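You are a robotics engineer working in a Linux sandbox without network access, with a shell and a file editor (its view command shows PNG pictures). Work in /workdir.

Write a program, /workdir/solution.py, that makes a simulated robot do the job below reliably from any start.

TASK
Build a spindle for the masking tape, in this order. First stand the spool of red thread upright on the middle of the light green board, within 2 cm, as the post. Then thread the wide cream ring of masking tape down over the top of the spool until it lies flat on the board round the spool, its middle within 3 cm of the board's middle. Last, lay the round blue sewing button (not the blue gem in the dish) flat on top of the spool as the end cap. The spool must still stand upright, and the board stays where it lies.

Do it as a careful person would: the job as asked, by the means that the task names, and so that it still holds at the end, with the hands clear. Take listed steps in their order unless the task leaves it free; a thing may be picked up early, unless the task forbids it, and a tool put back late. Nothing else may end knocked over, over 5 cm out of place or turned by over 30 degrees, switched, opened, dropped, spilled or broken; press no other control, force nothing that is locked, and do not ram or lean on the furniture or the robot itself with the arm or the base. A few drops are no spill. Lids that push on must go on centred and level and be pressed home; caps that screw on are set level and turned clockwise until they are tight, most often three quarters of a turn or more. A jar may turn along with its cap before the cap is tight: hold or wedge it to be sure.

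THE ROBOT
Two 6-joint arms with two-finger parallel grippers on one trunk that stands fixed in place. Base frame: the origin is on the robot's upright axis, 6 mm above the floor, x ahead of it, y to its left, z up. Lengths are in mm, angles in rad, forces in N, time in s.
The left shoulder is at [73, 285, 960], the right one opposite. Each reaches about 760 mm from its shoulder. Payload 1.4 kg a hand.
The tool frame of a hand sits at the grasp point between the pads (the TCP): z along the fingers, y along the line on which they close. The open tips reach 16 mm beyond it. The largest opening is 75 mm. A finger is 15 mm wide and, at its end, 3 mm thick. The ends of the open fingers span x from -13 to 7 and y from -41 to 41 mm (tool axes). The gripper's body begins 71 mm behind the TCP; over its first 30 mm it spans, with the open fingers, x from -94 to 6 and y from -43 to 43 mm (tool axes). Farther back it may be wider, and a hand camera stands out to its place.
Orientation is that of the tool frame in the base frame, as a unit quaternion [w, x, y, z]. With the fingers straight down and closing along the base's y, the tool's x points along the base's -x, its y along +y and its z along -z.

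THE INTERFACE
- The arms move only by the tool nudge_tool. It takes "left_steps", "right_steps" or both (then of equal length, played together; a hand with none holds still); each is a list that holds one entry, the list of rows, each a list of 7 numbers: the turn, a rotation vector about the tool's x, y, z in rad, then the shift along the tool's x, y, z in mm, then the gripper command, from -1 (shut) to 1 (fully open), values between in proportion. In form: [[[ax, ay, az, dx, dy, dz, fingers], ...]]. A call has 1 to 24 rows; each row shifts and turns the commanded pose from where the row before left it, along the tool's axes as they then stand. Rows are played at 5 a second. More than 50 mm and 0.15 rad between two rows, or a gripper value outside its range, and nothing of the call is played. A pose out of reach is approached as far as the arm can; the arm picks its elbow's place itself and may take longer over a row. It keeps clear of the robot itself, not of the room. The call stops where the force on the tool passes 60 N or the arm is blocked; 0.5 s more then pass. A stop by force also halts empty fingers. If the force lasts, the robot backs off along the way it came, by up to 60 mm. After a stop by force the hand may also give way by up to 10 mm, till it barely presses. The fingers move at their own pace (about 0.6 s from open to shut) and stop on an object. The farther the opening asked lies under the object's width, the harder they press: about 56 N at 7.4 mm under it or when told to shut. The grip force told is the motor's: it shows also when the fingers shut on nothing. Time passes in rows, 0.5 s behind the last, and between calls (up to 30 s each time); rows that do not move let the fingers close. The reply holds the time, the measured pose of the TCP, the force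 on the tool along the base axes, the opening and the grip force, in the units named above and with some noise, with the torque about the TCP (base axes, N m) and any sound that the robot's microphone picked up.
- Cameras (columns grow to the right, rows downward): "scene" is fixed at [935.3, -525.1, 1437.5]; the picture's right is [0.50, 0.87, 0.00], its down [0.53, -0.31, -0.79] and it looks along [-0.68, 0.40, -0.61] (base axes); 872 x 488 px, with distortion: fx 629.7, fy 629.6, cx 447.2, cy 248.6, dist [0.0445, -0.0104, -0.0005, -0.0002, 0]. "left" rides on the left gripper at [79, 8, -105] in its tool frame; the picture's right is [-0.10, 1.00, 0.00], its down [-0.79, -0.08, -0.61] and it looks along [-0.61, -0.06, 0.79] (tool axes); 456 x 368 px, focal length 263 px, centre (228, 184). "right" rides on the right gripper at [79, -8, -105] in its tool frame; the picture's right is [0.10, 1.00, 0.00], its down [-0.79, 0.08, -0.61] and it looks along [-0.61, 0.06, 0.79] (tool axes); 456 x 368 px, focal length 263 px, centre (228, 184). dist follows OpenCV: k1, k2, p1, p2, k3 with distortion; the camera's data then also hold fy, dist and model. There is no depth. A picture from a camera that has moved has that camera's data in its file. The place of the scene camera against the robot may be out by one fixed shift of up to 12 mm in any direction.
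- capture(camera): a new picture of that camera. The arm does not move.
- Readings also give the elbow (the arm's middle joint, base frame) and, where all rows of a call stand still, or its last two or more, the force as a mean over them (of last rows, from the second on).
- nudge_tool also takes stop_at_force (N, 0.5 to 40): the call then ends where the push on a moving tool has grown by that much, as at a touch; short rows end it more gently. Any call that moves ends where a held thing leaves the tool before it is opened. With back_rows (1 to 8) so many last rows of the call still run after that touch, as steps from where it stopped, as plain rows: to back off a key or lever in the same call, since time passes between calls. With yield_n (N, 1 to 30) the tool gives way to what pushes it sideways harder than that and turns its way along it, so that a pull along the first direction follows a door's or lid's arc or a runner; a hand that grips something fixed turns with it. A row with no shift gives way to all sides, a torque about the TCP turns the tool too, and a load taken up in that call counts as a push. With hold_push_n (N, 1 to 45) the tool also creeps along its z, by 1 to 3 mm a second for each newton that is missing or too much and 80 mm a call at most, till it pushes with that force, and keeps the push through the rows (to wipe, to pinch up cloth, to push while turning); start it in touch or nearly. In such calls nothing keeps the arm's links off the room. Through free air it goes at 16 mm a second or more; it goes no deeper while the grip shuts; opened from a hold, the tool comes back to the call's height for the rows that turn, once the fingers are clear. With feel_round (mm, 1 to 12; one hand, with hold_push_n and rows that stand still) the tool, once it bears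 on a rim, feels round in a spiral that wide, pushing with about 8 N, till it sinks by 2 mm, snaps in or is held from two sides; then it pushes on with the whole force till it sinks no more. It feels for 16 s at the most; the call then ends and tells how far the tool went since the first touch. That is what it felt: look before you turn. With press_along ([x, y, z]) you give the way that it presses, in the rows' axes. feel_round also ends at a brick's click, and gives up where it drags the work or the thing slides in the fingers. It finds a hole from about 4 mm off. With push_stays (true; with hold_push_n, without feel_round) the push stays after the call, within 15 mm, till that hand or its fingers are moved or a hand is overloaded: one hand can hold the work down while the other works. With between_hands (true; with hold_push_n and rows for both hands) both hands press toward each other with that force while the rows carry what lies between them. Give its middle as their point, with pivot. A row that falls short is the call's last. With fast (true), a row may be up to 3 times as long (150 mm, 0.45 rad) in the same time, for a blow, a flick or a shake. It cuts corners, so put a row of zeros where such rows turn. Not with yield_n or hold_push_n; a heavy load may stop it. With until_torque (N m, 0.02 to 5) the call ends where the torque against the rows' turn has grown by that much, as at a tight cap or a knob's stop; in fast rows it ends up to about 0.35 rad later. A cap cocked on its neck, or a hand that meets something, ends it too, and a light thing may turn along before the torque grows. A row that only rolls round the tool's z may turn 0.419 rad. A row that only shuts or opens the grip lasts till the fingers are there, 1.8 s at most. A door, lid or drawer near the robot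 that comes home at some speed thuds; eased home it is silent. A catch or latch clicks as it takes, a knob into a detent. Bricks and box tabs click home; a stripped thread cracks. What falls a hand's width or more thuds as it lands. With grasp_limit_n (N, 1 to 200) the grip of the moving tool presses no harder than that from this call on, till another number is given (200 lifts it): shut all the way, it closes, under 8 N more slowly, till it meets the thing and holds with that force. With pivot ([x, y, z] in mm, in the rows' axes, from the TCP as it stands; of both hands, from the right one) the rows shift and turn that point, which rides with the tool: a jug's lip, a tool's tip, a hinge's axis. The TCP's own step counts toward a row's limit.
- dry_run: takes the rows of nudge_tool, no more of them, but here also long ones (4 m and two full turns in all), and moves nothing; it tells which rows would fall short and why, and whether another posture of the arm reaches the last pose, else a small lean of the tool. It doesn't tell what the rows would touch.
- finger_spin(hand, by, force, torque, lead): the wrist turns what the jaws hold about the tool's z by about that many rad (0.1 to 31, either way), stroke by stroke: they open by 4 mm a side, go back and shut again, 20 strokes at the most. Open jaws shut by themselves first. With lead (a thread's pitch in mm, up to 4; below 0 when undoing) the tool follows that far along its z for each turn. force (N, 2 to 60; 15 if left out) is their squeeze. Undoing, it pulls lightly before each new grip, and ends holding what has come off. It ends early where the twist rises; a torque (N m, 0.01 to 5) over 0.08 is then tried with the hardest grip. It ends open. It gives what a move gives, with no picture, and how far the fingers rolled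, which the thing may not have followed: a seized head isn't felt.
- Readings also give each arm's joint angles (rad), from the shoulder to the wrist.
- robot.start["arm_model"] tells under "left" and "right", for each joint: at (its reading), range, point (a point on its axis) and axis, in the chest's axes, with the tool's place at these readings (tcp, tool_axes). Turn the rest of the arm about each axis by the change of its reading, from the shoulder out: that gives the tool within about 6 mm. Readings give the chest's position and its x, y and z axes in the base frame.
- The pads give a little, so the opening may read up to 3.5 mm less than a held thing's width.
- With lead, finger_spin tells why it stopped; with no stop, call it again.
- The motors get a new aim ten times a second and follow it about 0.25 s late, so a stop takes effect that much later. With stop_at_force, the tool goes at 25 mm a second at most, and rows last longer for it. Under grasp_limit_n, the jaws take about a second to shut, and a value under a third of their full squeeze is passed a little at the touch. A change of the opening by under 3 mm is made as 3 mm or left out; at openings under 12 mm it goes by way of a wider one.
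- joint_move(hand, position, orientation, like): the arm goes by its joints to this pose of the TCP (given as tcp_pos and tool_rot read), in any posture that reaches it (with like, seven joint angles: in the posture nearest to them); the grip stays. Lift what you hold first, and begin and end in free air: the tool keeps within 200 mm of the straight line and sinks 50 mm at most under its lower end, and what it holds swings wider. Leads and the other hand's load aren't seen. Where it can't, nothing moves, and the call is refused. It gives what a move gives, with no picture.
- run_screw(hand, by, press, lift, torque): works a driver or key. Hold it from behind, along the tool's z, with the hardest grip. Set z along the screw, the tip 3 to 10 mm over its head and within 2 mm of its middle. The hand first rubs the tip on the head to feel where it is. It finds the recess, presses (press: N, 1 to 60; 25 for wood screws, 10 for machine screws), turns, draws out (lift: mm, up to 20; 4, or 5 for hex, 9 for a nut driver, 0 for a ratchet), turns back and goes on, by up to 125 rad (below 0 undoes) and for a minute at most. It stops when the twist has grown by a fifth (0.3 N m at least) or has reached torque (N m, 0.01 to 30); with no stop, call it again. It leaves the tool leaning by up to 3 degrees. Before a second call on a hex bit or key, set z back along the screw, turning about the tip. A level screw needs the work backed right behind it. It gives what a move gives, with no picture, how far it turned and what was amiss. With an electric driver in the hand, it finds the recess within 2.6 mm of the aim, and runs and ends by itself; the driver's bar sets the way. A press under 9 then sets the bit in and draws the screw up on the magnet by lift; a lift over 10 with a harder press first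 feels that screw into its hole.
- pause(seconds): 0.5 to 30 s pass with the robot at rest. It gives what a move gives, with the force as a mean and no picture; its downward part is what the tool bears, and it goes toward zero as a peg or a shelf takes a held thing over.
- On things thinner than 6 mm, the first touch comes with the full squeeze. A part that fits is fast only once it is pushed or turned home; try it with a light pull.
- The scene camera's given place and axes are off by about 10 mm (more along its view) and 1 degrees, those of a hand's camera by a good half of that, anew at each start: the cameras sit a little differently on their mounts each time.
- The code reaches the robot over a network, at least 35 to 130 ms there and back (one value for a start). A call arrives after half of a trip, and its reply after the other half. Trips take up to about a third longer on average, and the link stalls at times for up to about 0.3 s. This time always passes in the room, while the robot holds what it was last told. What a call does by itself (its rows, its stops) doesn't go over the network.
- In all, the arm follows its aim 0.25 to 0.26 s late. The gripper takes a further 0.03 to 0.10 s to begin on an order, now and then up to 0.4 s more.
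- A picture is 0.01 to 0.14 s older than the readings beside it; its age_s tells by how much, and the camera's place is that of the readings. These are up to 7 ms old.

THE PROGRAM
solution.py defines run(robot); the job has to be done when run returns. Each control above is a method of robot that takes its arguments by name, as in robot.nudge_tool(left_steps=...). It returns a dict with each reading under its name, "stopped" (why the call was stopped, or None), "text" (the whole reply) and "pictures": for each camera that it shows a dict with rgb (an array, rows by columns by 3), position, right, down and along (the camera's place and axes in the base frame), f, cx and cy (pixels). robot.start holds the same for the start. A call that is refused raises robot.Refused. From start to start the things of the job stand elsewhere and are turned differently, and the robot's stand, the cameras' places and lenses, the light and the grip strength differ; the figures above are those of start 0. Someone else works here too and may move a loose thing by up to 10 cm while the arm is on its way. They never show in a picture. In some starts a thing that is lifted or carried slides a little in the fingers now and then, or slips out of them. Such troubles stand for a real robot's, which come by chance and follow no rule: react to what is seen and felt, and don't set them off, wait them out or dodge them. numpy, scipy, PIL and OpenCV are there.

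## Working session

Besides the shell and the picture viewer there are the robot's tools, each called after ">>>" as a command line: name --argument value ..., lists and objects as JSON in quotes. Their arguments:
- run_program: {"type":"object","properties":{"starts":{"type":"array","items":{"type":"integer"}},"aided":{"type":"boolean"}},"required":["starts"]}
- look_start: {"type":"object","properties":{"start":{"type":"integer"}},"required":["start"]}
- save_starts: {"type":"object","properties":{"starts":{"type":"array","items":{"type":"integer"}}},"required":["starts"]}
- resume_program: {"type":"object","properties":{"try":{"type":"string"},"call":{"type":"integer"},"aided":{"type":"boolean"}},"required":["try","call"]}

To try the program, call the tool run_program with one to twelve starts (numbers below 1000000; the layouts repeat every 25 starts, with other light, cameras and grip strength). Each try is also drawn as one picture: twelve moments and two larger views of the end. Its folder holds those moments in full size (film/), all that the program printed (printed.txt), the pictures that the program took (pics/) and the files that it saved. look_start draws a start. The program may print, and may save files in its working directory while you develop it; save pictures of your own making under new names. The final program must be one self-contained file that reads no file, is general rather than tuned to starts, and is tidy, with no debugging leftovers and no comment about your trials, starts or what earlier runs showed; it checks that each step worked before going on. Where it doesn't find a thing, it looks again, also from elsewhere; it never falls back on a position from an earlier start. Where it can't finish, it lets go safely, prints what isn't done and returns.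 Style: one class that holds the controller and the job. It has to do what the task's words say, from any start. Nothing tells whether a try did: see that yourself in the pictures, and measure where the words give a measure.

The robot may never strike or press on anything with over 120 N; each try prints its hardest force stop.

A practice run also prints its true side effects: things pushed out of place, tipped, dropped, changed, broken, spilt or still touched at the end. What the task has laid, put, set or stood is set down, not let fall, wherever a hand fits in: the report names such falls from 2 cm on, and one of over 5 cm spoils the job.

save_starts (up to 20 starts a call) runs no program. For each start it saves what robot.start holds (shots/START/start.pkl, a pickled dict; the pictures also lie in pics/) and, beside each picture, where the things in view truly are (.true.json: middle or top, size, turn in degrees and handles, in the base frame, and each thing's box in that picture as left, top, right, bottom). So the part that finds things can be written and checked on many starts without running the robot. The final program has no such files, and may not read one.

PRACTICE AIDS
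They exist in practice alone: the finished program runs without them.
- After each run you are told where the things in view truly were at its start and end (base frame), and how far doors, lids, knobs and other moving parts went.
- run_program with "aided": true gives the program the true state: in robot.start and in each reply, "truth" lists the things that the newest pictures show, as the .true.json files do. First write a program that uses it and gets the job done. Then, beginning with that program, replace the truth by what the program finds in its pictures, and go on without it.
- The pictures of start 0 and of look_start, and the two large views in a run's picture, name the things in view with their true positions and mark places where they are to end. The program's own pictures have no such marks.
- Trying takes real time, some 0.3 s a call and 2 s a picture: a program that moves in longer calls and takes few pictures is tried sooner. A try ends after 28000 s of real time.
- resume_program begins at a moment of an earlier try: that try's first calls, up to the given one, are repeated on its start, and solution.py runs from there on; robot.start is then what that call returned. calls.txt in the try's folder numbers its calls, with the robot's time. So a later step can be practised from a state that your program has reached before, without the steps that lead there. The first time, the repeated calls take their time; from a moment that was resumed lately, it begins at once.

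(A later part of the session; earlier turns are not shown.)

```bash
cd /workdir && cat dev/part_job.py
```

```text
    # ------------------------------------------------------------------ knowing where things are

    def floor(self, position):
        """The point on the board or the table under a position."""
        board = self.things["board"]
        on_board = np.all(abs((position - board.position) @ board.rot)[:2] < BOARD_HALF)
        return np.r_[position[:2], self.table + HEIGHT["board"] * on_board]

    def sight(self, view, kind, near=None, within=40.0, touched=False):
        """Looks for a thing, anywhere or near a place, and notes where it is; touched if its level has been felt."""
        def spread(place):
            level = LEVEL_SPREAD + bool(view.arm) * LEVEL_SLOPE * apart(place, self.things["board"].position)
            return np.array([30, 30, 0.5 if touched else level, 0, 0, 0])

        if near is None:
            places = [self.floor(place) for place in self.guesses(view, kind, self.table)]
        else:
            places = [near] + [place if apart(place, near) < 25 else self.floor(place)
                               for place in self.guesses(view, kind, near[2]) if apart(place, near) < within]
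        refuted = [] if view.arm else self.refuted[kind]
        fits = [self.fit(view, kind, place, LEVEL, spread(place)) for place in places
                if self.nearby(place) and all(apart(place, wrong) > 25 for wrong in refuted)]
        fits = [seen for seen in fits if seen and seen.score > (0.6 if near is None else 0.52) and seen.share > 0.4]
        if not fits:
            return None
        self.things[kind] = max(fits, key=lambda seen: seen.share)
        return self.things[kind]

    def scene_views(self):
        """The scene camera's view as it is, and then with the arms drawn back to two places."""
        yield self.look()
        for outward in (0.0, 0.9):
            for arm in self.arms:
                self.park(arm, outward)
            yield self.look()

    def hand_views(self, arm, distance):
        """Views of a hand's camera that cover the board, once it is known, and the table within the arm's reach."""
        base, inward = arm.points[0], -np.sign(arm.points[0][1])
        targets = [base + turn(UP * inward * bearing) @ [reach, 0, -120] for reach, bearing in SWEEP]
        if arm.calibrated:
            targets = [self.goal("spool"), *map(self.floor, targets)]
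        for target in targets:
            yield self.view_from(arm, target, distance)

    def board_views(self):
        """Views that may show the whole board. All places are reckoned from the one that the arms are calibrated to."""
        if self.scene_serves:
            yield from self.scene_views()
        for arm in [arm for arm in self.arms if arm.calibrated] or self.arms:
            if not arm.calibrated:
                self.scene_serves, self.table, self.things = False, -np.inf, {}
            yield from self.hand_views(arm, 420)

    def survey(self):
        """Finds the board, and with it the table, and notes the untouched things that the same view shows."""
        for view in self.board_views():
            board = self.find_board(view)
            if board:
                break
        else:
            raise RuntimeError("the green board is nowhere to be seen")
        self.white.setdefault(view.camera, view.grey)
        known = self.things.get("board")
        if not known:
            self.table = board.position[2]
        board.position = self.cast(view, self.project(view, board.position), self.table)
        board.rot = turn_onto(board.rot[:, 2], UP) @ board.rot
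        if not known or apart(board.position, known.position) > 8 or abs(board.rot[:, 0] @ known.rot[:, 1]) > 0.04:
            self.things = {"board": board}
        for kind in RADIUS.keys() - self.things.keys() - self.homes.keys():
            self.sight(view, kind)

    def search(self, kind):
        """Looks for a thing: closely at the spindle if it can be there, then with the scene and the hand cameras."""
        if kind in self.homes:
            lost = [each for each in STEPS if each in self.homes and each not in self.things]
            self.inspect(next(arm for arm in self.arms if arm.calibrated), lost)
        if kind in self.things or any(self.sight(view, kind) for view in self.scene_views()):
            return
        for arm in self.arms:
            self.calibrate(arm)
            if any(self.sight(view, kind) for view in self.hand_views(arm, 300)):
                return
        if kind != "button" or kind not in self.homes or not self.in_place("tape"):
            raise RuntimeError(f"the {kind} is nowhere to be seen")
        self.in_the_way = ["button", "tape"]        # the ring can hide a button that has fallen into it

    def refute(self, kind, place):
        """Notes that a sighting has led nowhere. True if one at this place has done so before."""
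        self.refuted[kind].append(place)
        return any(apart(place, earlier) < 10 for earlier in self.refuted[kind][:-1])

    def calibrate(self, arm):
        """Learns the arm's errors from views of the board, unless they are known."""
        for _ in range(3):
            if arm.calibrated:
                return
            self.survey()
            board, sightings, tips, misfit = self.things["board"], [], [], np.inf
            # Most of an arm's shift is the scene camera's error, which the arms share.
            arm.errors = np.zeros_like(arm.errors)
            arm.errors[9:12] = sum(other.errors[9:12] for other in self.arms if other.calibrated)
            self.set_opening(arm, FULL_OPENING)
            for distance, twist, lean in CALIBRATION_VIEWS:
                view = self.view_from(arm, board.position, distance, twist, lean)
                seen = self.match_board(view)
                tips += filter(None, [self.fingertips(view)])
                if seen:
                    self.white.setdefault(view.camera, view.grey)
                    sightings.append((view, seen))
                    arm.errors, misfit = self.solve_errors(arm, sightings, tips, board)
            arm.calibrated = len(sightings) >= 3 and len(tips) > 0 and misfit < 25
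            if not arm.calibrated:
                arm.errors = np.zeros_like(arm.errors)
                self.park(arm)
            arm.low[ELBOW] = STRAIGHT_ELBOW + 0.15 + max(-0.05, -arm.errors[ELBOW])
        if not arm.calibrated:
            raise RuntimeError(f"the {arm.name} hand's camera does not find the board")

    def true_up(self, view):
        """Corrects a hand camera's view, and its arm's model, by the board. False if the board does not lie there."""
        board = self.things["board"]
        seen = self.fit(view, "board", board.position, board.rot, np.repeat([6, 0.02], 3), span=32)
        if not seen or seen.score < 0.6 or apart(seen.position, board.position) > 16:
            return False
        view.eye += board.position - seen.position
        view.arm.errors[9:12] += board.position - seen.position
        return True

    def inspect(self, arm, kinds):
        """Looks at the board's middle, if need be from several sides, and notes which of the things are there."""
        for kind in kinds:
            self.things.pop(kind, None)
        for twist in (0.0, 0.6, -0.6):
            if all(kind in self.things for kind in kinds):
                return
            view = self.view_from(arm, self.goal("spool") + 20 * UP, 230, twist, lean=0.1)
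            if not self.true_up(view) and twist == 0:
                self.park(arm)
                self.survey()
            for kind in kinds:
                if kind not in self.things and (kind == "spool" or "spool" in self.things):
                    self.sight(view, kind, self.goal(kind))
                if kind not in self.things:
                    self.sight(view, kind, self.goal("spool"), within=130)

    # ------------------------------------------------------------------ picking and placing

    @staticmethod
    def hold(kind, pitch, side):
        """Where a thing's underside is in the tool frame when it is gripped; a ring hangs to one side."""
        up = np.array([-np.sin(pitch), 0.0, -np.cos(pitch)])
        if kind == "spool":
            return np.array([0.0, 0.0, 6.0]) - 27 * up
        if kind == "tape":
            return np.array([-3.0, side * (RADIUS[kind] + HOLE_RADIUS) / 2, -3.0]) - HEIGHT[kind] * up
        inward = np.array([np.cos(pitch), 0.0, -np.sin(pitch)])
        return TIP + np.interp(pitch, [0, 0.2, 0.42, 0.6], [-5.0, -3.5, 0.5, 4.0]) * inward

    def threaded(self, kind, place):
        """Whether this is the ring, lying round the spool."""
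        return kind == "tape" and "spool" in self.things and apart(self.goal("tape"), place) < HOLE_RADIUS

    def stance(self, arm, kind, place, pitch, side):
        """A tool pose, in reach and with room for the hand, that holds a thing at place; or None."""
        hold, lift = self.hold(kind, pitch, side), OVER_SPOOL if kind == "tape" else 20
        tips = np.array([[x, y * (OPENING[kind] / 2 + 6), TIP[2]] for x in (-8, 10) for y in (-1, 1)])
        for twist in TWISTS:
            rot = self.attitude(arm, place - self.attitude(arm, place, pitch, twist) @ hold, pitch, twist)
            position = place - rot @ hold
            if ((position + rot @ CAMERA)[2] - CAMERA_RADIUS < place[2] + 8
                    or not all(self.reaches(arm, position + height * UP, rot) for height in (0, lift))):
                return None
            highest = max(self.floor(tip)[2] for tip in position + tips @ rot.T)
            on_edge = kind == "button" and highest > self.floor(place)[2]
            if not on_edge and self.headroom(arm, position, rot, LETTING_GO[kind], margin=2, ignore=kind) > -1:
                return position, rot
        return None

    def plan(self, kind, place, goal):
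        """The arm, pitch and side that take a thing from place to goal most steeply, with reach to spare; or None."""
        options = []
        for arm in self.arms:
            usual = np.sign(self.bearing(arm, place) - self.bearing(arm, goal)) or 1.0
            if self.threaded(kind, place):
                usual = np.sign(self.bearing(arm, self.goal("tape")) - self.bearing(arm, place)) or 1.0
            for side in (usual, -usual) if kind == "tape" else (usual,):
                serving = (pitch for pitch in PITCHES
                           if all(self.stance(arm, kind, end, pitch, side) for end in (place, goal)))
                pitches = list(islice(serving, None if self.to_be_turned(kind) else 5))
                if pitches:
                    pitch = pitches[-1] if self.to_be_turned(kind) and pitches[-1] > FLAT_PITCH else pitches[min(len(pitches), 5) // 2]
                    options.append((pitches[0], (arm, pitch, side)))
                    break
        return min(options, key=lambda option: option[0])[1] if options else None

    def sight_again(self, arm, kind, allowed, straddled=False):
        """Looks at a thing with the hand's camera. Raises InterruptedError if it has gone or been moved.

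        A thing that vanishes twice at one place as the fingers come round it is merely hidden by them.
        """
        known, view = self.things.pop(kind), self.look(arm)
        seen = self.sight(view, kind, known.position, 140, touched=straddled and kind == "button")
        if seen and straddled and kind == "button":
            self.check_face(view, seen)
        if not seen and self.refute(kind, known.position) and straddled:
            seen = self.things[kind] = known
        if not seen or apart(seen.position, known.position) > allowed:
            raise InterruptedError(f"the {kind} is not where it was")
        return seen.position

    def check_face(self, view, button):
        """Notes, if a view shows it well, whether the button has turned over. Raises InterruptedError at a change."""
        if button.share < 0.75 or view.eye[2] - button.position[2] < 40:
            return
        relief = self.relief(view, button.position)
        self.first_relief = self.first_relief or relief
        less, more = sorted((relief, self.first_relief))
        if self.upside_down != (less < SMOOTH < more and 2 * less < more):
            self.upside_down = not self.upside_down
            raise InterruptedError("the button has turned over")

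    def straddle(self, arm, kind, rot, hold):
        """Brings the open fingers round a thing until the hand's camera shows it between them; returns its place.

        The button is so thin that the fingertips have to rest on what it lies on. They are lifted for each
        correction, since dragging them would strain the arm, which would then spring off as they close.
        """
        thin, aim = kind == "button", self.things[kind].position - rot @ hold
        for tried in range(5):
            self.move(arm, aim + thin * 5 * UP, rot, tolerance=2.0)
            before = self.tool(arm)[0]
            if thin:
                self.lower(arm, aim[2], patience=5)
            position, axes = self.tool(arm)
            if thin:
                self.things[kind].position[2] = (position + axes @ hold)[2]
            place = self.sight_again(arm, kind, 20, straddled=True)
            off = place - position - axes @ hold
            if np.all(abs(off @ np.c_[np.cross(axes[:, 1], UP), axes[:, 1], UP]) < np.add(AIM[kind], tried / 4)):
                return place
            aim = position + off + (before - position) * [0.35, 0.35, 0]
        raise InterruptedError(f"the fingers do not come to rest beside the {kind}")

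    def pick(self, arm, kind, pitch, side):
        """Closes in on a thing, looking at it on the way, and lifts it."""
        place, hold = self.things[kind].position, self.hold(kind, pitch, side)
        self.rise(arm, 90)
        threaded = self.threaded(kind, place)
        self.set_opening(arm, (LETTING_GO if threaded else OPENING)[kind])
        for back, allowed in ((120, 50), (50, 20)):
            stance = self.stance(arm, kind, place, pitch, side)
            if not stance:
                raise InterruptedError(f"the {kind} needs another grip")
            position, rot = stance
            self.travel(arm, position - back * rot[:, 2], rot, clearance=10, pace=30 if back > 50 else 12)
            place = self.sight_again(arm, kind, allowed)
        self.move(arm, place - rot @ hold - 30 * rot[:, 2] + 6 * UP, rot, tolerance=4)
        place = self.straddle(arm, kind, rot, hold)
        if not -3 < self.grip(arm, SQUEEZE[kind]) - WIDTH[kind] < 8:
            raise InterruptedError(f"the fingers missed the {kind}")
        position, axes = self.tool(arm)
        inside = (self.things.pop(kind).position - position) @ axes
        arm.held = SimpleNamespace(kind=kind, position=np.r_[inside[0], hold[1], inside[2]], rot=axes.T,
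                                   pitch=pitch, side=side, origin=place)
        self.homes.setdefault(kind, place)
        self.fallen.discard(kind)
        self.move(arm, position + (OVER_SPOOL if threaded else CARRY) * UP, axes)
        self.check_held(arm)

    def check_held(self, arm):
        """Sees how the thing sits in the fingers now, and returns the view."""
        view, held = self.look(arm), arm.held
        position, rot = self.tool(arm)
        seen = self.fit(view, held.kind, position + rot @ held.position, rot @ held.rot, PLAY[held.kind], 16, rot)
        if seen and seen.score > 0.6:
            held.position, held.rot = (seen.position - position) @ rot, rot.T @ seen.rot
        return view

    def carrying(self, arm, place):
        """The tool pose that has the held thing level enough, with its underside at place."""
        held = arm.held
        rot = self.attitude(arm, place - self.attitude(arm, place, held.pitch) @ held.position, held.pitch)
        levelling = turn_vector(turn_onto(rot @ held.rot[:, 2], UP))
        lean = np.linalg.norm(levelling) + 1e-9
        for angle in np.linspace(np.clip(lean - LEAN[held.kind], 0, 0.25), 0, 4):
            axes = turn(levelling * angle / lean) @ rot
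            if self.reaches(arm, place - axes @ held.position, axes):
                break
        return place - axes @ held.position, axes

    def carry(self, arm, place):
        self.travel(arm, *self.carrying(arm, place), clearance=16, pace=18)
        return self.check_held(arm)

    def hover(self, arm, place, tolerance, pace=8.0):
        """Takes the held thing straight to a place in the air, and makes up for any sliding in the fingers."""
        self.move(arm, *self.carrying(arm, place), tolerance=tolerance + 1, pace=pace)
        self.check_held(arm)
        self.settle(arm, *self.carrying(arm, place), tolerance)

    def set_down(self, arm, place):
        """Lowers the held thing straight down until it bears on place, and lets go."""
        self.hover(arm, place + 10 * UP, tolerance=3)
        self.lower(arm, self.carrying(arm, place)[0][2])
        self.let_go(arm, place)

    def let_go(self, arm, place):
        kind, arm.held = arm.held.kind, None
        self.things[kind] = SimpleNamespace(position=place, rot=LEVEL)
        self.set_opening(arm, LETTING_GO[kind])
        position, rot = self.tool(arm)
        self.move(arm, position - 45 * rot[:, 2] + 8 * UP, rot)

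    def put_aside(self, arm, place):
        self.carry(arm, place + CARRY * UP)
        self.set_down(arm, place)

    def turn_over(self, arm, spare):
        """Holds the button on edge just over the board and lets go in gliding back, so it tips onto its other face."""
        middle = arm.held.position + arm.held.rot[:, 2] * HEIGHT["button"] / 2
        places = [place for place in self.spare_places("button") if self.floor(place)[2] > self.table]
        for place, twist in product(places, (-2.0, 2.0, -1.7, 2.2, 1.7, -2.2)):
            rot = self.attitude(arm, place, BACK_PITCH, twist)
            start, glide = place + (RADIUS["button"] + 6) * UP - rot @ middle, GLIDE * np.cross(rot[:, 1], UP)
            away_from_edge = (place + glide)[0] > self.goal("spool")[0] - 30
            if away_from_edge and all(self.reaches(arm, start + shift, rot)
                                      and self.headroom(arm, start + shift, rot, LETTING_GO["button"], margin=25) > 10
                                      for shift in (CARRY * UP, 0, glide / 2, glide)):
                break
        else:
            return self.put_aside(arm, spare)
        self.carry(arm, place + CARRY * UP)
        self.travel(arm, start + CARRY * UP, rot, clearance=16)
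        self.move(arm, start, rot, tolerance=2.5)
        arm.held, arm.fingers = None, 0.0
        self.command(arm, [self.inverse(arm, start + share * glide, rot, arm.command)[0] + arm.command - self.joints(arm)
                           for share in (1 / 3, 2 / 3, 1)], shut_rows=2)
        self.upside_down = False
        self.things["button"] = SimpleNamespace(position=self.floor(place + glide / 2), rot=LEVEL)
        self.look()

    def stand_spool(self, arm):
        middle = self.goal("spool")
        if not self.true_up(self.carry(arm, middle + (CARRY - 4) * UP)) and not self.refute("spool", middle):
            raise InterruptedError("the board is not where it was")
        self.set_down(arm, middle)

    def check_spool(self, view):
        """Notes where exactly the spool stands. Raises InterruptedError if it is not there any more."""
        self.true_up(view)
        if not self.sight(view, "spool", self.floor(self.things.pop("spool").position), within=20):
            raise InterruptedError("the spool is not where it was")

    def thread_tape(self, arm):
        spool, base = self.things["spool"].position, arm.points[0]
        beside = base + turn(UP * arm.held.side * BESIDE / apart(spool, base)) @ (spool - base)
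        self.check_spool(self.carry(arm, beside + (CARRY - 4) * UP))
        self.hover(arm, beside + OVER_SPOOL * UP, tolerance=5)
        # Off centre, the ring leaves more room for the finger inside it.
        place = self.goal("tape") - 5 * arm.held.side * self.tool(arm)[1][:, 1] * [1, 1, 0]
        self.hover(arm, place + OVER_SPOOL * UP, tolerance=5, pace=14)
        self.set_down(arm, place)

    def lay_button(self, arm):
        view = self.carry(arm, self.goal("button") + 16 * UP)
        for gap in (7.0, 2.5, 2.5, 2.5, 2.5, 2.5):
            self.check_spool(view)
            position, rot = self.tool(arm)
            off = position + rot @ arm.held.position - self.goal("button")
            if np.hypot(*off[:2]) < 3.5 and off[2] < 4.5:
                return self.let_go(arm, self.goal("button"))
            self.move(arm, *self.carrying(arm, self.goal("button") + gap * UP), tolerance=1.8, pace=4)
            view = self.check_held(arm)
        raise InterruptedError("the button does not come to rest over the spool")

    # ------------------------------------------------------------------ the job

    def goal(self, kind):
        if kind == "spool":
            return self.floor(self.things["board"].position)
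        spool = self.things["spool"].position
        return spool + HEIGHT["spool"] * UP if kind == "button" else spool

    def in_place(self, kind):
        if kind not in self.things or "spool" not in self.things:
            return False
        position, middle = self.things[kind].position, self.goal("button" if kind == "button" else "spool")
        built_on = any(self.in_place(later) for later in STEPS[STEPS.index(kind) + 1:])
        return (apart(position, middle) < ALLOWED[kind] + built_on * MORE_ONCE_BUILT_ON
                and abs(position[2] - middle[2]) < 10 and (kind != "tape" or self.threaded(kind, position)))

    def done(self, kind):
        """Whether a thing's step is done. A ring that merely fell into place is threaded again, if it can be."""
        if kind == "tape" and kind in self.fallen and self.in_place(kind):
            return not self.plan(kind, self.things[kind].position, self.goal(kind))
        return self.in_place(kind)

    def to_be_turned(self, kind):
        return kind == "button" and self.upside_down and self.turnings < TURNINGS

    def neighbours(self, kind, place, distance):
        """The other things that come within a distance of a place, the largest first."""
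        others = sorted(RADIUS.keys() & self.things.keys() - {kind}, key=RADIUS.get, reverse=True)
        return [other for other in others if apart(self.things[other].position, place) < RADIUS[other] + distance]

    def spare_places(self, kind):
        """Free places where a thing can wait: where it came from, and on the board's ends."""
        board = self.things["board"]
        offsets = [(93, 0)] if kind == "tape" else [(115, 45), (115, -45)]
        places = [self.homes[kind]] if kind in self.homes else []
        places += [self.floor(board.position + board.rot @ [end * x, y, 0]) for end in (-1, 1) for x, y in offsets]
        return [place for place in places
                if not self.neighbours(kind, place, RADIUS[kind] + 5) and apart(place, board.position) > 90]

    def route(self, kind):
        """A plan for moving a thing, and the spare place that it goes to if not to its goal.

        A thing goes to a spare place when it is in the way or upside down, or when only the other arm reaches its goal.
        """
        place, aside = self.things[kind].position, kind in self.in_the_way or self.to_be_turned(kind)
        plan = not aside and self.plan(kind, place, self.goal(kind))
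        if plan:
            return plan, None
        for spare in self.spare_places(kind):
            plan = apart(place, spare) > 30 and self.plan(kind, place, spare)
            if plan and (aside or self.plan(kind, spare, self.goal(kind))):
                return plan, spare
        return None, None

    def transfer(self, kind, arm, pitch, side, spare):
        """Brings a thing to a spare place, or to its goal and checks it there. A new arm is only calibrated."""
        placed = [other for other in STEPS if other != kind and self.in_place(other)]
        if not arm.calibrated:
            self.calibrate(arm)
            self.inspect(arm, placed)
            return
        turning = self.to_be_turned(kind)
        self.turnings += turning
        self.make_room_for(arm, outward=0.9 * turning)
        self.pick(arm, kind, pitch, side)
        if spare is None:
            {"spool": self.stand_spool, "tape": self.thread_tape, "button": self.lay_button}[kind](arm)
            self.inspect(arm, placed + [kind])
        else:
            (self.turn_over if turning and pitch > FLAT_PITCH else self.put_aside)(arm, spare)
            del self.in_the_way[-1:]

    def work_on(self, kind):
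        """Moves a thing, or notes what has to be put aside first. One that seems out of reach is looked for anew."""
        strays = [other for other in self.neighbours(kind, self.goal("spool"), RADIUS["tape"] + 20)
                  if other not in STEPS[:STEPS.index(kind)]]
        close, near = ([other for other in self.neighbours(kind, self.things[kind].position, RADIUS[kind] + gap)
                        if other not in self.in_the_way] for gap in (18, 50))
        plan, spare = self.route(kind)
        if strays and not self.in_the_way:
            self.in_the_way = strays[:1]
        elif near and not plan or close and kind == "button":
            self.in_the_way = (self.in_the_way or [kind]) + near[:1]
        elif plan:
            self.transfer(kind, *plan, spare)
        elif self.refute(kind, self.things.pop(kind).position):
            raise RuntimeError(f"the {kind} is out of reach")
        else:
            for arm in self.arms:
                self.calibrate(arm)

    def free_hands(self):
        """Puts back what a hand still holds, and draws empty fingers away from the table."""
        for arm in self.arms:
            if arm.held:
                self.put_aside(arm, arm.held.origin)
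            elif self.tool(arm)[0][2] < self.table + 100:
                self.set_opening(arm, np.clip(self.width(arm) + 6 * (arm.fingers == -1), 30, FULL_OPENING))
                self.rise(arm, 110)

    def take_stock(self):
        """At the start and after a setback: frees the hands and sees how things stand."""
        self.free_hands()
        for arm in self.arms:
            if arm.calibrated and apart(self.tool(arm)[0], self.goal("spool")) < 130:
                self.inspect(arm, [kind for kind in STEPS if kind not in self.things or self.in_place(kind)])
        self.survey()

    def build(self):
        """Works until every thing is in its place. Raises RuntimeError if that can't be done."""
        in_doubt = True
        for _ in range(ATTEMPTS):
            try:
                if in_doubt:
                    self.take_stock()
                    in_doubt = False
                to_do = self.in_the_way[-1:] or [kind for kind in STEPS if not self.done(kind)]
                if not to_do:
                    return
                if to_do[0] in self.things:
                    self.work_on(to_do[0])
                else:
                    self.search(to_do[0])
            except InterruptedError as setback:
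                print("Trying again:", setback)
                in_doubt = True
        raise RuntimeError("too many attempts failed")

    def withdraw(self):
        for _ in range(3):
            with suppress(InterruptedError):
                self.free_hands()
                for arm in self.arms:
                    self.park(arm)
                return

    def run(self):
        try:
            self.build()
            outcome = "The spindle is built."
        except RuntimeError as trouble:
            outcome = f"Not placed: {', '.join(kind for kind in STEPS if not self.in_place(kind))} ({trouble})."
        self.withdraw()
        print(outcome)


def run(robot):
    Spindle(robot).run()
```

```bash
cd /workdir && cat dev/part_head.py dev/part_motion.py
```

```text
"""Builds a spindle on the green board: thread spool, masking tape ring, button.

Lengths are in mm and angles in rad. The pose of a thing is that of the middle of its underside.
"""
from contextlib import suppress
from itertools import islice, product
from types import SimpleNamespace

import cv2
import numpy as np
from scipy import ndimage
from scipy.optimize import least_squares

UP = np.array([0.0, 0.0, 1.0])
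LEVEL = np.eye(3)

# The robot.
JOINTS = [0, 1, 3, 4, 5, 6]                 # the readings that belong to real joints
ELBOW, WRIST, STRAIGHT_ELBOW = 2, 3, 0.24
EASY_POSTURE = np.array([0.0, 0.7, 1.2, 0.8, 1.57, 0.0])
FRICTION = np.array([5, 14, 8, 7, 6, 6]) / 1000        # how far each joint trails its aim
ERROR_SPREAD = np.repeat([0.015, 0.07, 0.008, 25.0, 6.0, 0.008], 3)     # see actual and lens_pose
FINGERS_DOWN = np.diag([-1.0, 1.0, -1.0])
FULL_OPENING = 75.0
TIP = np.array([6.0, 0.0, 16.0])            # the fingertips' corner on the camera's side, tool frame
CAMERA, CAMERA_RADIUS = np.array([85.0, 0.0, -113.0]), 15.0
BODY = np.array([[-94.0, y, -71.0] for y in (-43, 0, 43)])      # its edge on the side away from the camera
PITCHES = np.radians(np.arange(0, 55, 2))   # outward leans of the fingers, which add reach
TWISTS = np.radians([0, 20, -20, 40, -40, 60, -60, 80, -80])
FARTHEST = 780.0                            # from an arm's base; things beyond that are not of the job
BEST_VIEW = np.array([-0.38, 0.0, 0.92])    # from the camera, past the fingertips, tool axes
CALIBRATION_VIEWS = [(380, 0, 0.1), (310, 0.5, 0), (350, -0.45, 0.25), (300, 0, 0.4), (250, 0, 0)]  # see view_from
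SWEEP = [(500, 0.55), (470, 0.05), (470, -0.4), (650, -0.3), (650, 0.1), (650, 0.5)]    # reach and inward bearing
WORKSPACE = np.meshgrid(np.arange(200, 850, 2.5), np.arange(-700, 700, 2.5))

# The things.
HEIGHT = {"board": 4.0, "spool": 43.0, "tape": 25.0, "button": 3.4}
RADIUS = {"spool": 14.0, "tape": 55.6, "button": 10.55}
BOARD_HALF = np.array([150.0, 85.0])
THREAD_RADIUS, THREAD_START, FLANGE = 12.5, 6.2, 3.3
HOLE_RADIUS = 38.0
LEVEL_SPREAD, LEVEL_SLOPE = 1.5, 0.015      # how far a thing may seem off its level: on the board, and per mm from it
EDGE_BLEED = 0.5                            # by how many pixels a colour may spread beyond its thing's edge
SMOOTH = 0.05                               # the button's back shows less relief than this, its front more

# How each is gripped: the width between the pads, the opening before, the squeeze in N.
WIDTH = {"spool": 2 * THREAD_RADIUS, "tape": RADIUS["tape"] - HOLE_RADIUS, "button": 2 * RADIUS["button"]}
OPENING = {"spool": 62.0, "tape": 44.0, "button": 40.0}
LETTING_GO = {"spool": 55.0, "tape": 30.0, "button": 40.0}
SQUEEZE = {"spool": 22.0, "tape": 35.0, "button": 18.0}
AIM = {"spool": (4, 5, 4), "tape": (4, 5, 3), "button": (1.8, 5, 2)}    # allowed miss: ahead, across, in height
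LEAN = {"spool": 0.17, "tape": 0.01, "button": 0.15}        # how far it may lean in the hand without being righted
PLAY = {"spool": np.array([4, 1, 4, 0.03, 0.05, 0.03]),     # how it may shift and turn in the fingers, tool axes
        "tape": np.array([6, 2, 6, 0.1, 0.15, 0.1]),
        "button": np.array([2, 1, 1.5, 0.05, 0.2, 0.05])}

# The job.
STEPS = ["spool", "tape", "button"]
ALLOWED = {"spool": 11.0, "tape": 21.0, "button": 12.0}     # how far off the middle a thing counts as placed
MORE_ONCE_BUILT_ON = 5.0
CARRY = 38.0                                # height of a carried thing over the table, with room for it to slide
OVER_SPOOL = HEIGHT["spool"] + 25
BESIDE = 115.0                              # how far from the spool the ring is raised
FLAT_PITCH, BACK_PITCH = 0.78, -0.66        # from the one lean to the other, the hand stands the button on its edge
GLIDE = 96.0
ATTEMPTS, TURNINGS = 45, 6


def turn(vector):
    """The rotation matrix of a rotation vector."""
    return cv2.Rodrigues(np.asarray(vector, float))[0]


def turn_vector(matrix):
    """The rotation vector of a rotation matrix."""
    skew = (matrix - matrix.T)[[2, 0, 1], [1, 2, 0]] / 2
    sine = np.linalg.norm(skew)
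    return skew * np.arctan2(sine, (np.trace(matrix) - 1) / 2) / max(sine, 1e-12)


def turn_onto(a, b):
    """The smallest rotation that takes the unit vector a to the unit vector b."""
    axis = np.cross(a, b)
    sine = np.linalg.norm(axis)
    return turn(axis * np.arctan2(sine, a @ b) / max(sine, 1e-12))


def circles(radius, *heights):
    """Points on level circles round the z axis."""
    angle = np.linspace(0, 2 * np.pi, 72, endpoint=False)
    return np.vstack([np.c_[radius * np.cos(angle), radius * np.sin(angle), np.full(72, h)] for h in heights])


def ramp(value, low, high):
    """0 at low, 1 at high, straight in between."""
    return np.clip((value - low) / (high - low), 0, 1)


def apart(a, b):
    """The level distance between two points."""
    return float(np.hypot(a[0] - b[0], a[1] - b[1]))


class Spindle:
    """The controller of both arms and the job that they do."""

    def __init__(self, robot):
        self.robot = robot
        self.reading = robot.start
        self.arms = [self.make_arm(name) for name in ("right", "left")]
        self.white = {}                     # camera -> colour of the grey table
        self.scene_serves = True            # whether the scene camera is the one that tells where the board is
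        self.table = -np.inf                # height of the table top, once it is known
        self.things = {}                    # kind -> latest sighting
        self.homes = {}                     # kind -> where it was first picked up
        self.in_the_way = []                # what has to be put aside, the last first
        self.fallen = set()                 # what has slipped out of the fingers and not been picked up since
        self.first_relief = None            # of the face that the button showed at first
        self.upside_down = False            # whether the button shows its other face now
        self.turnings = 0                   # attempts to turn it back
        self.refuted = {kind: [] for kind in RADIUS}    # places of sightings that have led nowhere

    # ------------------------------------------------------------------ arm model

    def make_arm(self, name):
        start = self.robot.start
        model, picture = start["arm_model"][name], start["pictures"][name]
        origin, chest = np.array(start["chest position"]), np.array(start["chest axes"])
        axes = np.array(model["axis"])[JOINTS] @ chest
        limits = np.array(model["range"])[JOINTS].T
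        arm = SimpleNamespace(
            name=name, zero=np.array(model["at"])[JOINTS], axes=axes / np.linalg.norm(axes, axis=1)[:, None],
            points=origin + np.array(model["point"])[JOINTS] @ chest,
            tcp=origin + np.array(model["tcp"]) @ chest, frame=self.square(np.array(model["tool_axes"]) @ chest),
            low=limits[0] + 0.04, high=limits[1] - 0.04,
            errors=np.zeros(len(ERROR_SPREAD)), calibrated=False, lags=np.outer([1, -1], FRICTION),
            fingers=1.0, held=None)
        arm.low[ELBOW] = STRAIGHT_ELBOW + 0.15
        arm.command = self.joints(arm)
        arm.lens = arm.frame.T @ (np.array(picture["position"]) - start[name + "_tcp_pos"])
        arm.sight = arm.frame.T @ self.square([picture[k] for k in ("right", "down", "along")])
        return arm

    @staticmethod
    def square(axes):
        """The rotation matrix nearest to the one with these columns."""
        u, _, v = np.linalg.svd(np.array(axes, float).T)
        return u @ v

    def joints(self, arm):
        return np.array(self.reading[arm.name + "_joint angles"], float)[JOINTS]

    @staticmethod
    def forward(arm, q):
        """Tool position, tool axes and Jacobian of the nominal arm."""
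        rot, shift, axes, points = np.eye(3), np.zeros(3), [], []
        for axis, point, angle in zip(arm.axes, arm.points, q - arm.zero):
            axes.append(rot @ axis)
            points.append(rot @ point + shift)
            rot = rot @ turn(axis * angle)
            shift = points[-1] - rot @ point
        tcp = rot @ arm.tcp + shift
        return tcp, rot @ arm.frame, np.c_[np.cross(axes, tcp - np.array(points)), axes].T

    def actual(self, arm, q, errors=None):
        """As forward, for the real arm: with its joint offsets, its sag and the shift of its base."""
        errors = arm.errors if errors is None else errors
        sag = self.forward(arm, q)[2][2] / 500 * np.r_[0, errors[6:9], 0, 0]
        tcp, rot, jacobian = self.forward(arm, q + errors[:6] - sag)
        return tcp + errors[9:12], rot, jacobian

    def tool(self, arm):
        return self.actual(arm, self.joints(arm))[:2]

    def lens_pose(self, arm, q, errors):
        """The real place and axes of the hand's camera, which is shifted and turned on its mount."""
        tcp, rot, _ = self.actual(arm, q, errors)
        return tcp + rot @ (arm.lens + errors[12:15]), rot @ turn(errors[15:18]) @ arm.sight

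    def inverse(self, arm, position, rot, q, margin=0.0):
        """The joint readings near q that bring the real tool closest to a pose, and the miss that is left."""
        low, high = arm.low + margin * np.array([1, 1, 4, 1, 1, 1]), arm.high - margin
        weight = np.repeat([1.0, 30.0], 3)
        q = np.clip(q, low, high)
        for _ in range(40):
            tcp, axes, jacobian = self.actual(arm, q)
            miss, jacobian = weight * np.r_[position - tcp, turn_vector(rot @ axes.T)], weight[:, None] * jacobian
            pull = jacobian.T @ miss
            jacobian[:, (q <= low) & (pull < 0) | (q >= high) & (pull > 0)] = 0
            step = np.linalg.solve(jacobian.T @ jacobian + (miss @ miss / 4 + 1) * np.eye(6), jacobian.T @ miss)
            q = np.clip(q + step, low, high)
            if abs(step).max() < 1e-4:
                break
        return q, np.linalg.norm(miss)

    def reaches(self, arm, position, rot):
        start = EASY_POSTURE + np.eye(6)[0] * self.bearing(arm, position)
        return self.inverse(arm, position, rot, start, margin=0.04)[1] < 0.25

    @staticmethod
    def bearing(arm, position):
        return np.arctan2(position[1] - arm.points[0][1], position[0] - arm.points[0][0])

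    def attitude(self, arm, position, pitch, twist=0.0):
        """Tool axes with level jaws and the fingers leaning by pitch towards position, or twist beside it."""
        return turn(UP * (self.bearing(arm, position) + twist)) @ turn([0, -pitch, 0]) @ FINGERS_DOWN

    # ------------------------------------------------------------------ motion

    def width(self, arm):
        return self.reading[arm.name + "_grip_width"]

    def send(self, arm, rows, shut_rows=0, **options):
        """Plays rows of steps. Raises InterruptedError if the arm is stopped or loses what it holds."""
        steps = [[*map(float, row), -1.0 if k < shut_rows else float(arm.fingers)] for k, row in enumerate(rows)]
        for first in range(0, len(rows), 24):
            try:
                self.reading = self.robot.nudge_tool(**{arm.name + "_steps": [steps[first:first + 24]]}, **options)
            except self.robot.Refused as refusal:
                arm.command = self.joints(arm)
                raise InterruptedError(f"a move of the {arm.name} arm was refused") from refusal
            stopped, short = self.reading["stopped"], "out of reach" in self.reading["text"]
            if short:
                self.relax(arm)
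            if stopped or short:
                arm.command = self.joints(arm)
            if arm.held and self.width(arm) < WIDTH[arm.held.kind] - 7:
                kind, arm.held = arm.held.kind, None
                self.fallen.add(kind)
                raise InterruptedError(f"the {kind} slipped out of the fingers")
            if stopped or short and np.any(rows):
                raise InterruptedError(f"the {arm.name} arm was stopped: {stopped or 'out of reach'}")

    def relax(self, arm):
        """Makes the pose that the arm has got to its command."""
        position, orientation, angles = (list(self.reading[f"{arm.name}_{key}"])
                                         for key in ("tcp_pos", "tool_rot", "joint angles"))
        with suppress(self.robot.Refused):
            self.reading = self.robot.joint_move(hand=arm.name, position=position, orientation=orientation, like=angles)

    def command(self, arm, aims, **options):
        """Takes the arm's command through these joint angles."""
        position, rot, _ = self.forward(arm, arm.command)
        rows = []
        for q in aims:
            arm.command = np.clip(q, arm.low - 0.03, arm.high + 0.02)
            aim, axes, _ = self.forward(arm, arm.command)
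            shift, spin = aim - position, turn_vector(rot.T @ axes)
            count = int(max(np.linalg.norm(shift) / 48, np.linalg.norm(spin) / 0.14)) + 1
            rows += [np.r_[spin, shift @ rot @ turn(spin * k / count)] / count for k in range(count)]
            position, rot = aim, axes
        self.send(arm, rows + [np.zeros(6)], **options)

    def nudge(self, arm, shift, spin=(0, 0, 0)):
        """Changes the command by a small shift and turn along the base axes."""
        jacobian = self.actual(arm, self.joints(arm))[2]
        self.command(arm, [arm.command + np.clip(np.linalg.solve(jacobian, np.r_[shift, spin]), -0.08, 0.08)])

    def follow(self, arm, poses):
        """Takes the real tool through poses. Each joint is aimed ahead by the lag it has shown so far."""
        path = [self.joints(arm)]
        for position, rot in poses:
            path.append(self.inverse(arm, position, rot, path[-1])[0])
        lag, aims = arm.command - path[0], []
        for q, step in zip(path[1:], np.diff(path, axis=0)):
            lag = lag + np.clip(np.where(step > 0, *arm.lags) - lag, -abs(step), abs(step))
            aims.append(q + lag)
        self.command(arm, aims)
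        if len(poses) >= 5:
            run, lag = path[-1] - path[-5], np.clip(arm.command - self.joints(arm), -0.03, 0.03)
            arm.lags += 0.4 * (lag - arm.lags) * [run > 0.02, run < -0.02]

    def way_to(self, arm, position, rot, pace):
        """Poses from the tool's to the given one, round the arm's own axis, at most pace apart."""
        start, start_rot = self.tool(arm)
        base, first, last = arm.points[0], self.bearing(arm, start), self.bearing(arm, position)
        back = turn(UP * (first - last))
        shift, spin = base + back @ (position - base) - start, turn_vector(start_rot.T @ back @ rot)
        length = np.linalg.norm(shift) + abs(last - first) * apart(start, base) + 200 * np.linalg.norm(spin)
        poses = []
        for share in np.linspace(0, 1, int(length / pace) + 2)[1:]:
            swing = turn(UP * share * (last - first))
            poses.append((base + swing @ (start + share * shift - base), swing @ start_rot @ turn(share * spin)))
        return poses

    def settle(self, arm, position, rot, tolerance):
        """Corrects the command until the tool rests within tolerance of the pose.

        Raises InterruptedError if the tool stays far off, before the soft arm presses hard.
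        """
        pushed = np.zeros(3)
            tcp, axes = self.tool(arm)
            miss = np.linalg.norm(position - tcp)
            if miss < tolerance * (1 + tried / 15):
                return
            if np.linalg.norm(pushed) > 30:
                break
            shift = (position - tcp) * np.clip(0.7 * miss, 1.3, 4) / miss
            self.nudge(arm, shift, 0.3 * turn_vector(rot @ axes.T))
            pushed += shift
        if np.linalg.norm(position - self.tool(arm)[0]) > tolerance + 5:
            raise InterruptedError(f"something holds the {arm.name} hand back")

    def move(self, arm, position, rot, tolerance=None, pace=8.0):
        """A short, slow, direct move."""
        self.follow(arm, self.way_to(arm, position, rot, pace))
        if tolerance:
            self.settle(arm, position, rot, tolerance)

    def headroom(self, arm, position, rot, opening, margin=12.0, ignore=None):
        """How far the hand, its camera and what is held stay above the known things on the table."""
        fingers = [[x, side * (opening / 2 + thickness), z] for side in (-1, 1)
                   for x, thickness, z in ((6, 2, 16), (-4, 2, 16), (7, 8, -10), (7, 14, -35))]
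        points = np.r_[position + np.r_[fingers, BODY] @ rot.T, [position + rot @ CAMERA - CAMERA_RADIUS * UP]]
        if arm.held:
            rim = arm.held.position + circles(RADIUS[arm.held.kind], 0) @ arm.held.rot.T
            points = np.r_[points, position + rim @ rot.T]
        room = np.inf
        for kind in RADIUS.keys() & self.things.keys() - {ignore}:
            thing = self.things[kind]
            over = np.hypot(*(points - thing.position)[:, :2].T) < RADIUS[kind] + margin
            room = min([room, *(points[over, 2] - thing.position[2] - HEIGHT[kind])])
        return room

    def travel(self, arm, position, rot, clearance=30.0, pace=30.0):
        """A longer move, which rises over the known things on its way."""
        poses = self.way_to(arm, position, rot, pace / 3)
        rises = np.array([max(0.0, clearance - self.headroom(arm, *pose, self.width(arm))) for pose in poses])
        steps = np.arange(len(poses))
        rises = np.max(rises - abs(steps[:, None] - steps) * pace / 4, 1) * ramp(steps[-1] - steps, 0, 3)
        start, start_rot = self.tool(arm)
        lift = [(start + rise * UP, start_rot) for rise in np.arange(rises[0], 3, -pace / 2)[::-1]]
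        self.follow(arm, lift + [(p + rise * UP, r) for (p, r), rise in zip(poses, rises)][::-3][::-1])

    def lower(self, arm, height, patience=2):
        """Takes the tool down until it is held up, near this height, and takes the strain out of the arm there.

        A touch bends the wrist or stalls the tool. Friction alone can stall it too, so a stall well above that
        height has to last for patience nudges to count.
        """
        position, rot = self.tool(arm)
        self.move(arm, np.r_[position[:2], min(height, position[2]) - 1], rot, pace=4)
        heights = [self.tool(arm)[0][2]]
        while heights[-1] > height - 12 and len(heights) < 14:
            bent = (arm.command - self.joints(arm) - arm.lags[0])[WRIST] > 0.014
            count = 2 if heights[-1] < height + 1.5 else patience
            if bent or len(heights) > count and heights[-1 - count] - heights[-1] < 1.2:
                return self.command(arm, [self.joints(arm) + arm.lags.mean(0)])
            self.nudge(arm, (position - self.tool(arm)[0]) * [0.5, 0.5, 0] - 3 * UP)
            heights.append(self.tool(arm)[0][2])
        raise InterruptedError("nothing was there to touch")

    def set_opening(self, arm, opening):
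        arm.fingers = 2 * opening / FULL_OPENING - 1
        self.send(arm, np.zeros((2, 6)))

    def grip(self, arm, force):
        arm.fingers = -1.0
        self.send(arm, np.zeros((7, 6)), grasp_limit_n=force)
        return self.width(arm)

    def rise(self, arm, height):
        """Draws the tool up and back to this height over the table, if it is lower."""
        position, rot = self.tool(arm)
        lack = self.table + height - position[2]
        if lack > 5:
            self.move(arm, position + lack * (UP - rot[:, 2] * [1, 1, 0] / 2), rot, pace=15)

    def park(self, arm, outward=0.0):
        """Draws the arm back, out of the other's way and clear of the things."""
        bearing = outward * np.sign(arm.points[0][1])
        position = arm.points[0] + arm.errors[9:12] + turn(UP * bearing) @ [240.0, 0.0, 55.0]
        if np.linalg.norm(self.tool(arm)[0] - position) > 30:
            self.rise(arm, 110)
            self.travel(arm, position, self.attitude(arm, position, 0.05), pace=40)

    def make_room_for(self, arm, outward=0.0):
        self.park(next(other for other in self.arms if other is not arm), outward)

    def view_from(self, arm, target, distance, twist=0.0, lean=0.0):
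        """Brings the hand's camera to a distance from target, as steeply as it can plus lean, and looks."""
        def pose(pitch):
            rot = self.attitude(arm, target, min(pitch, PITCHES[-1]), twist)
            position = target - rot @ (arm.lens + distance * BEST_VIEW)
            return np.r_[position[:2], max(position[2], self.table + 90)], rot

        self.make_room_for(arm)
        self.rise(arm, 90)
        steepest = next((pitch for pitch in PITCHES if self.reaches(arm, *pose(pitch))), PITCHES[-1])
        self.travel(arm, *pose(steepest + lean), pace=40)
        return self.look(arm)
```

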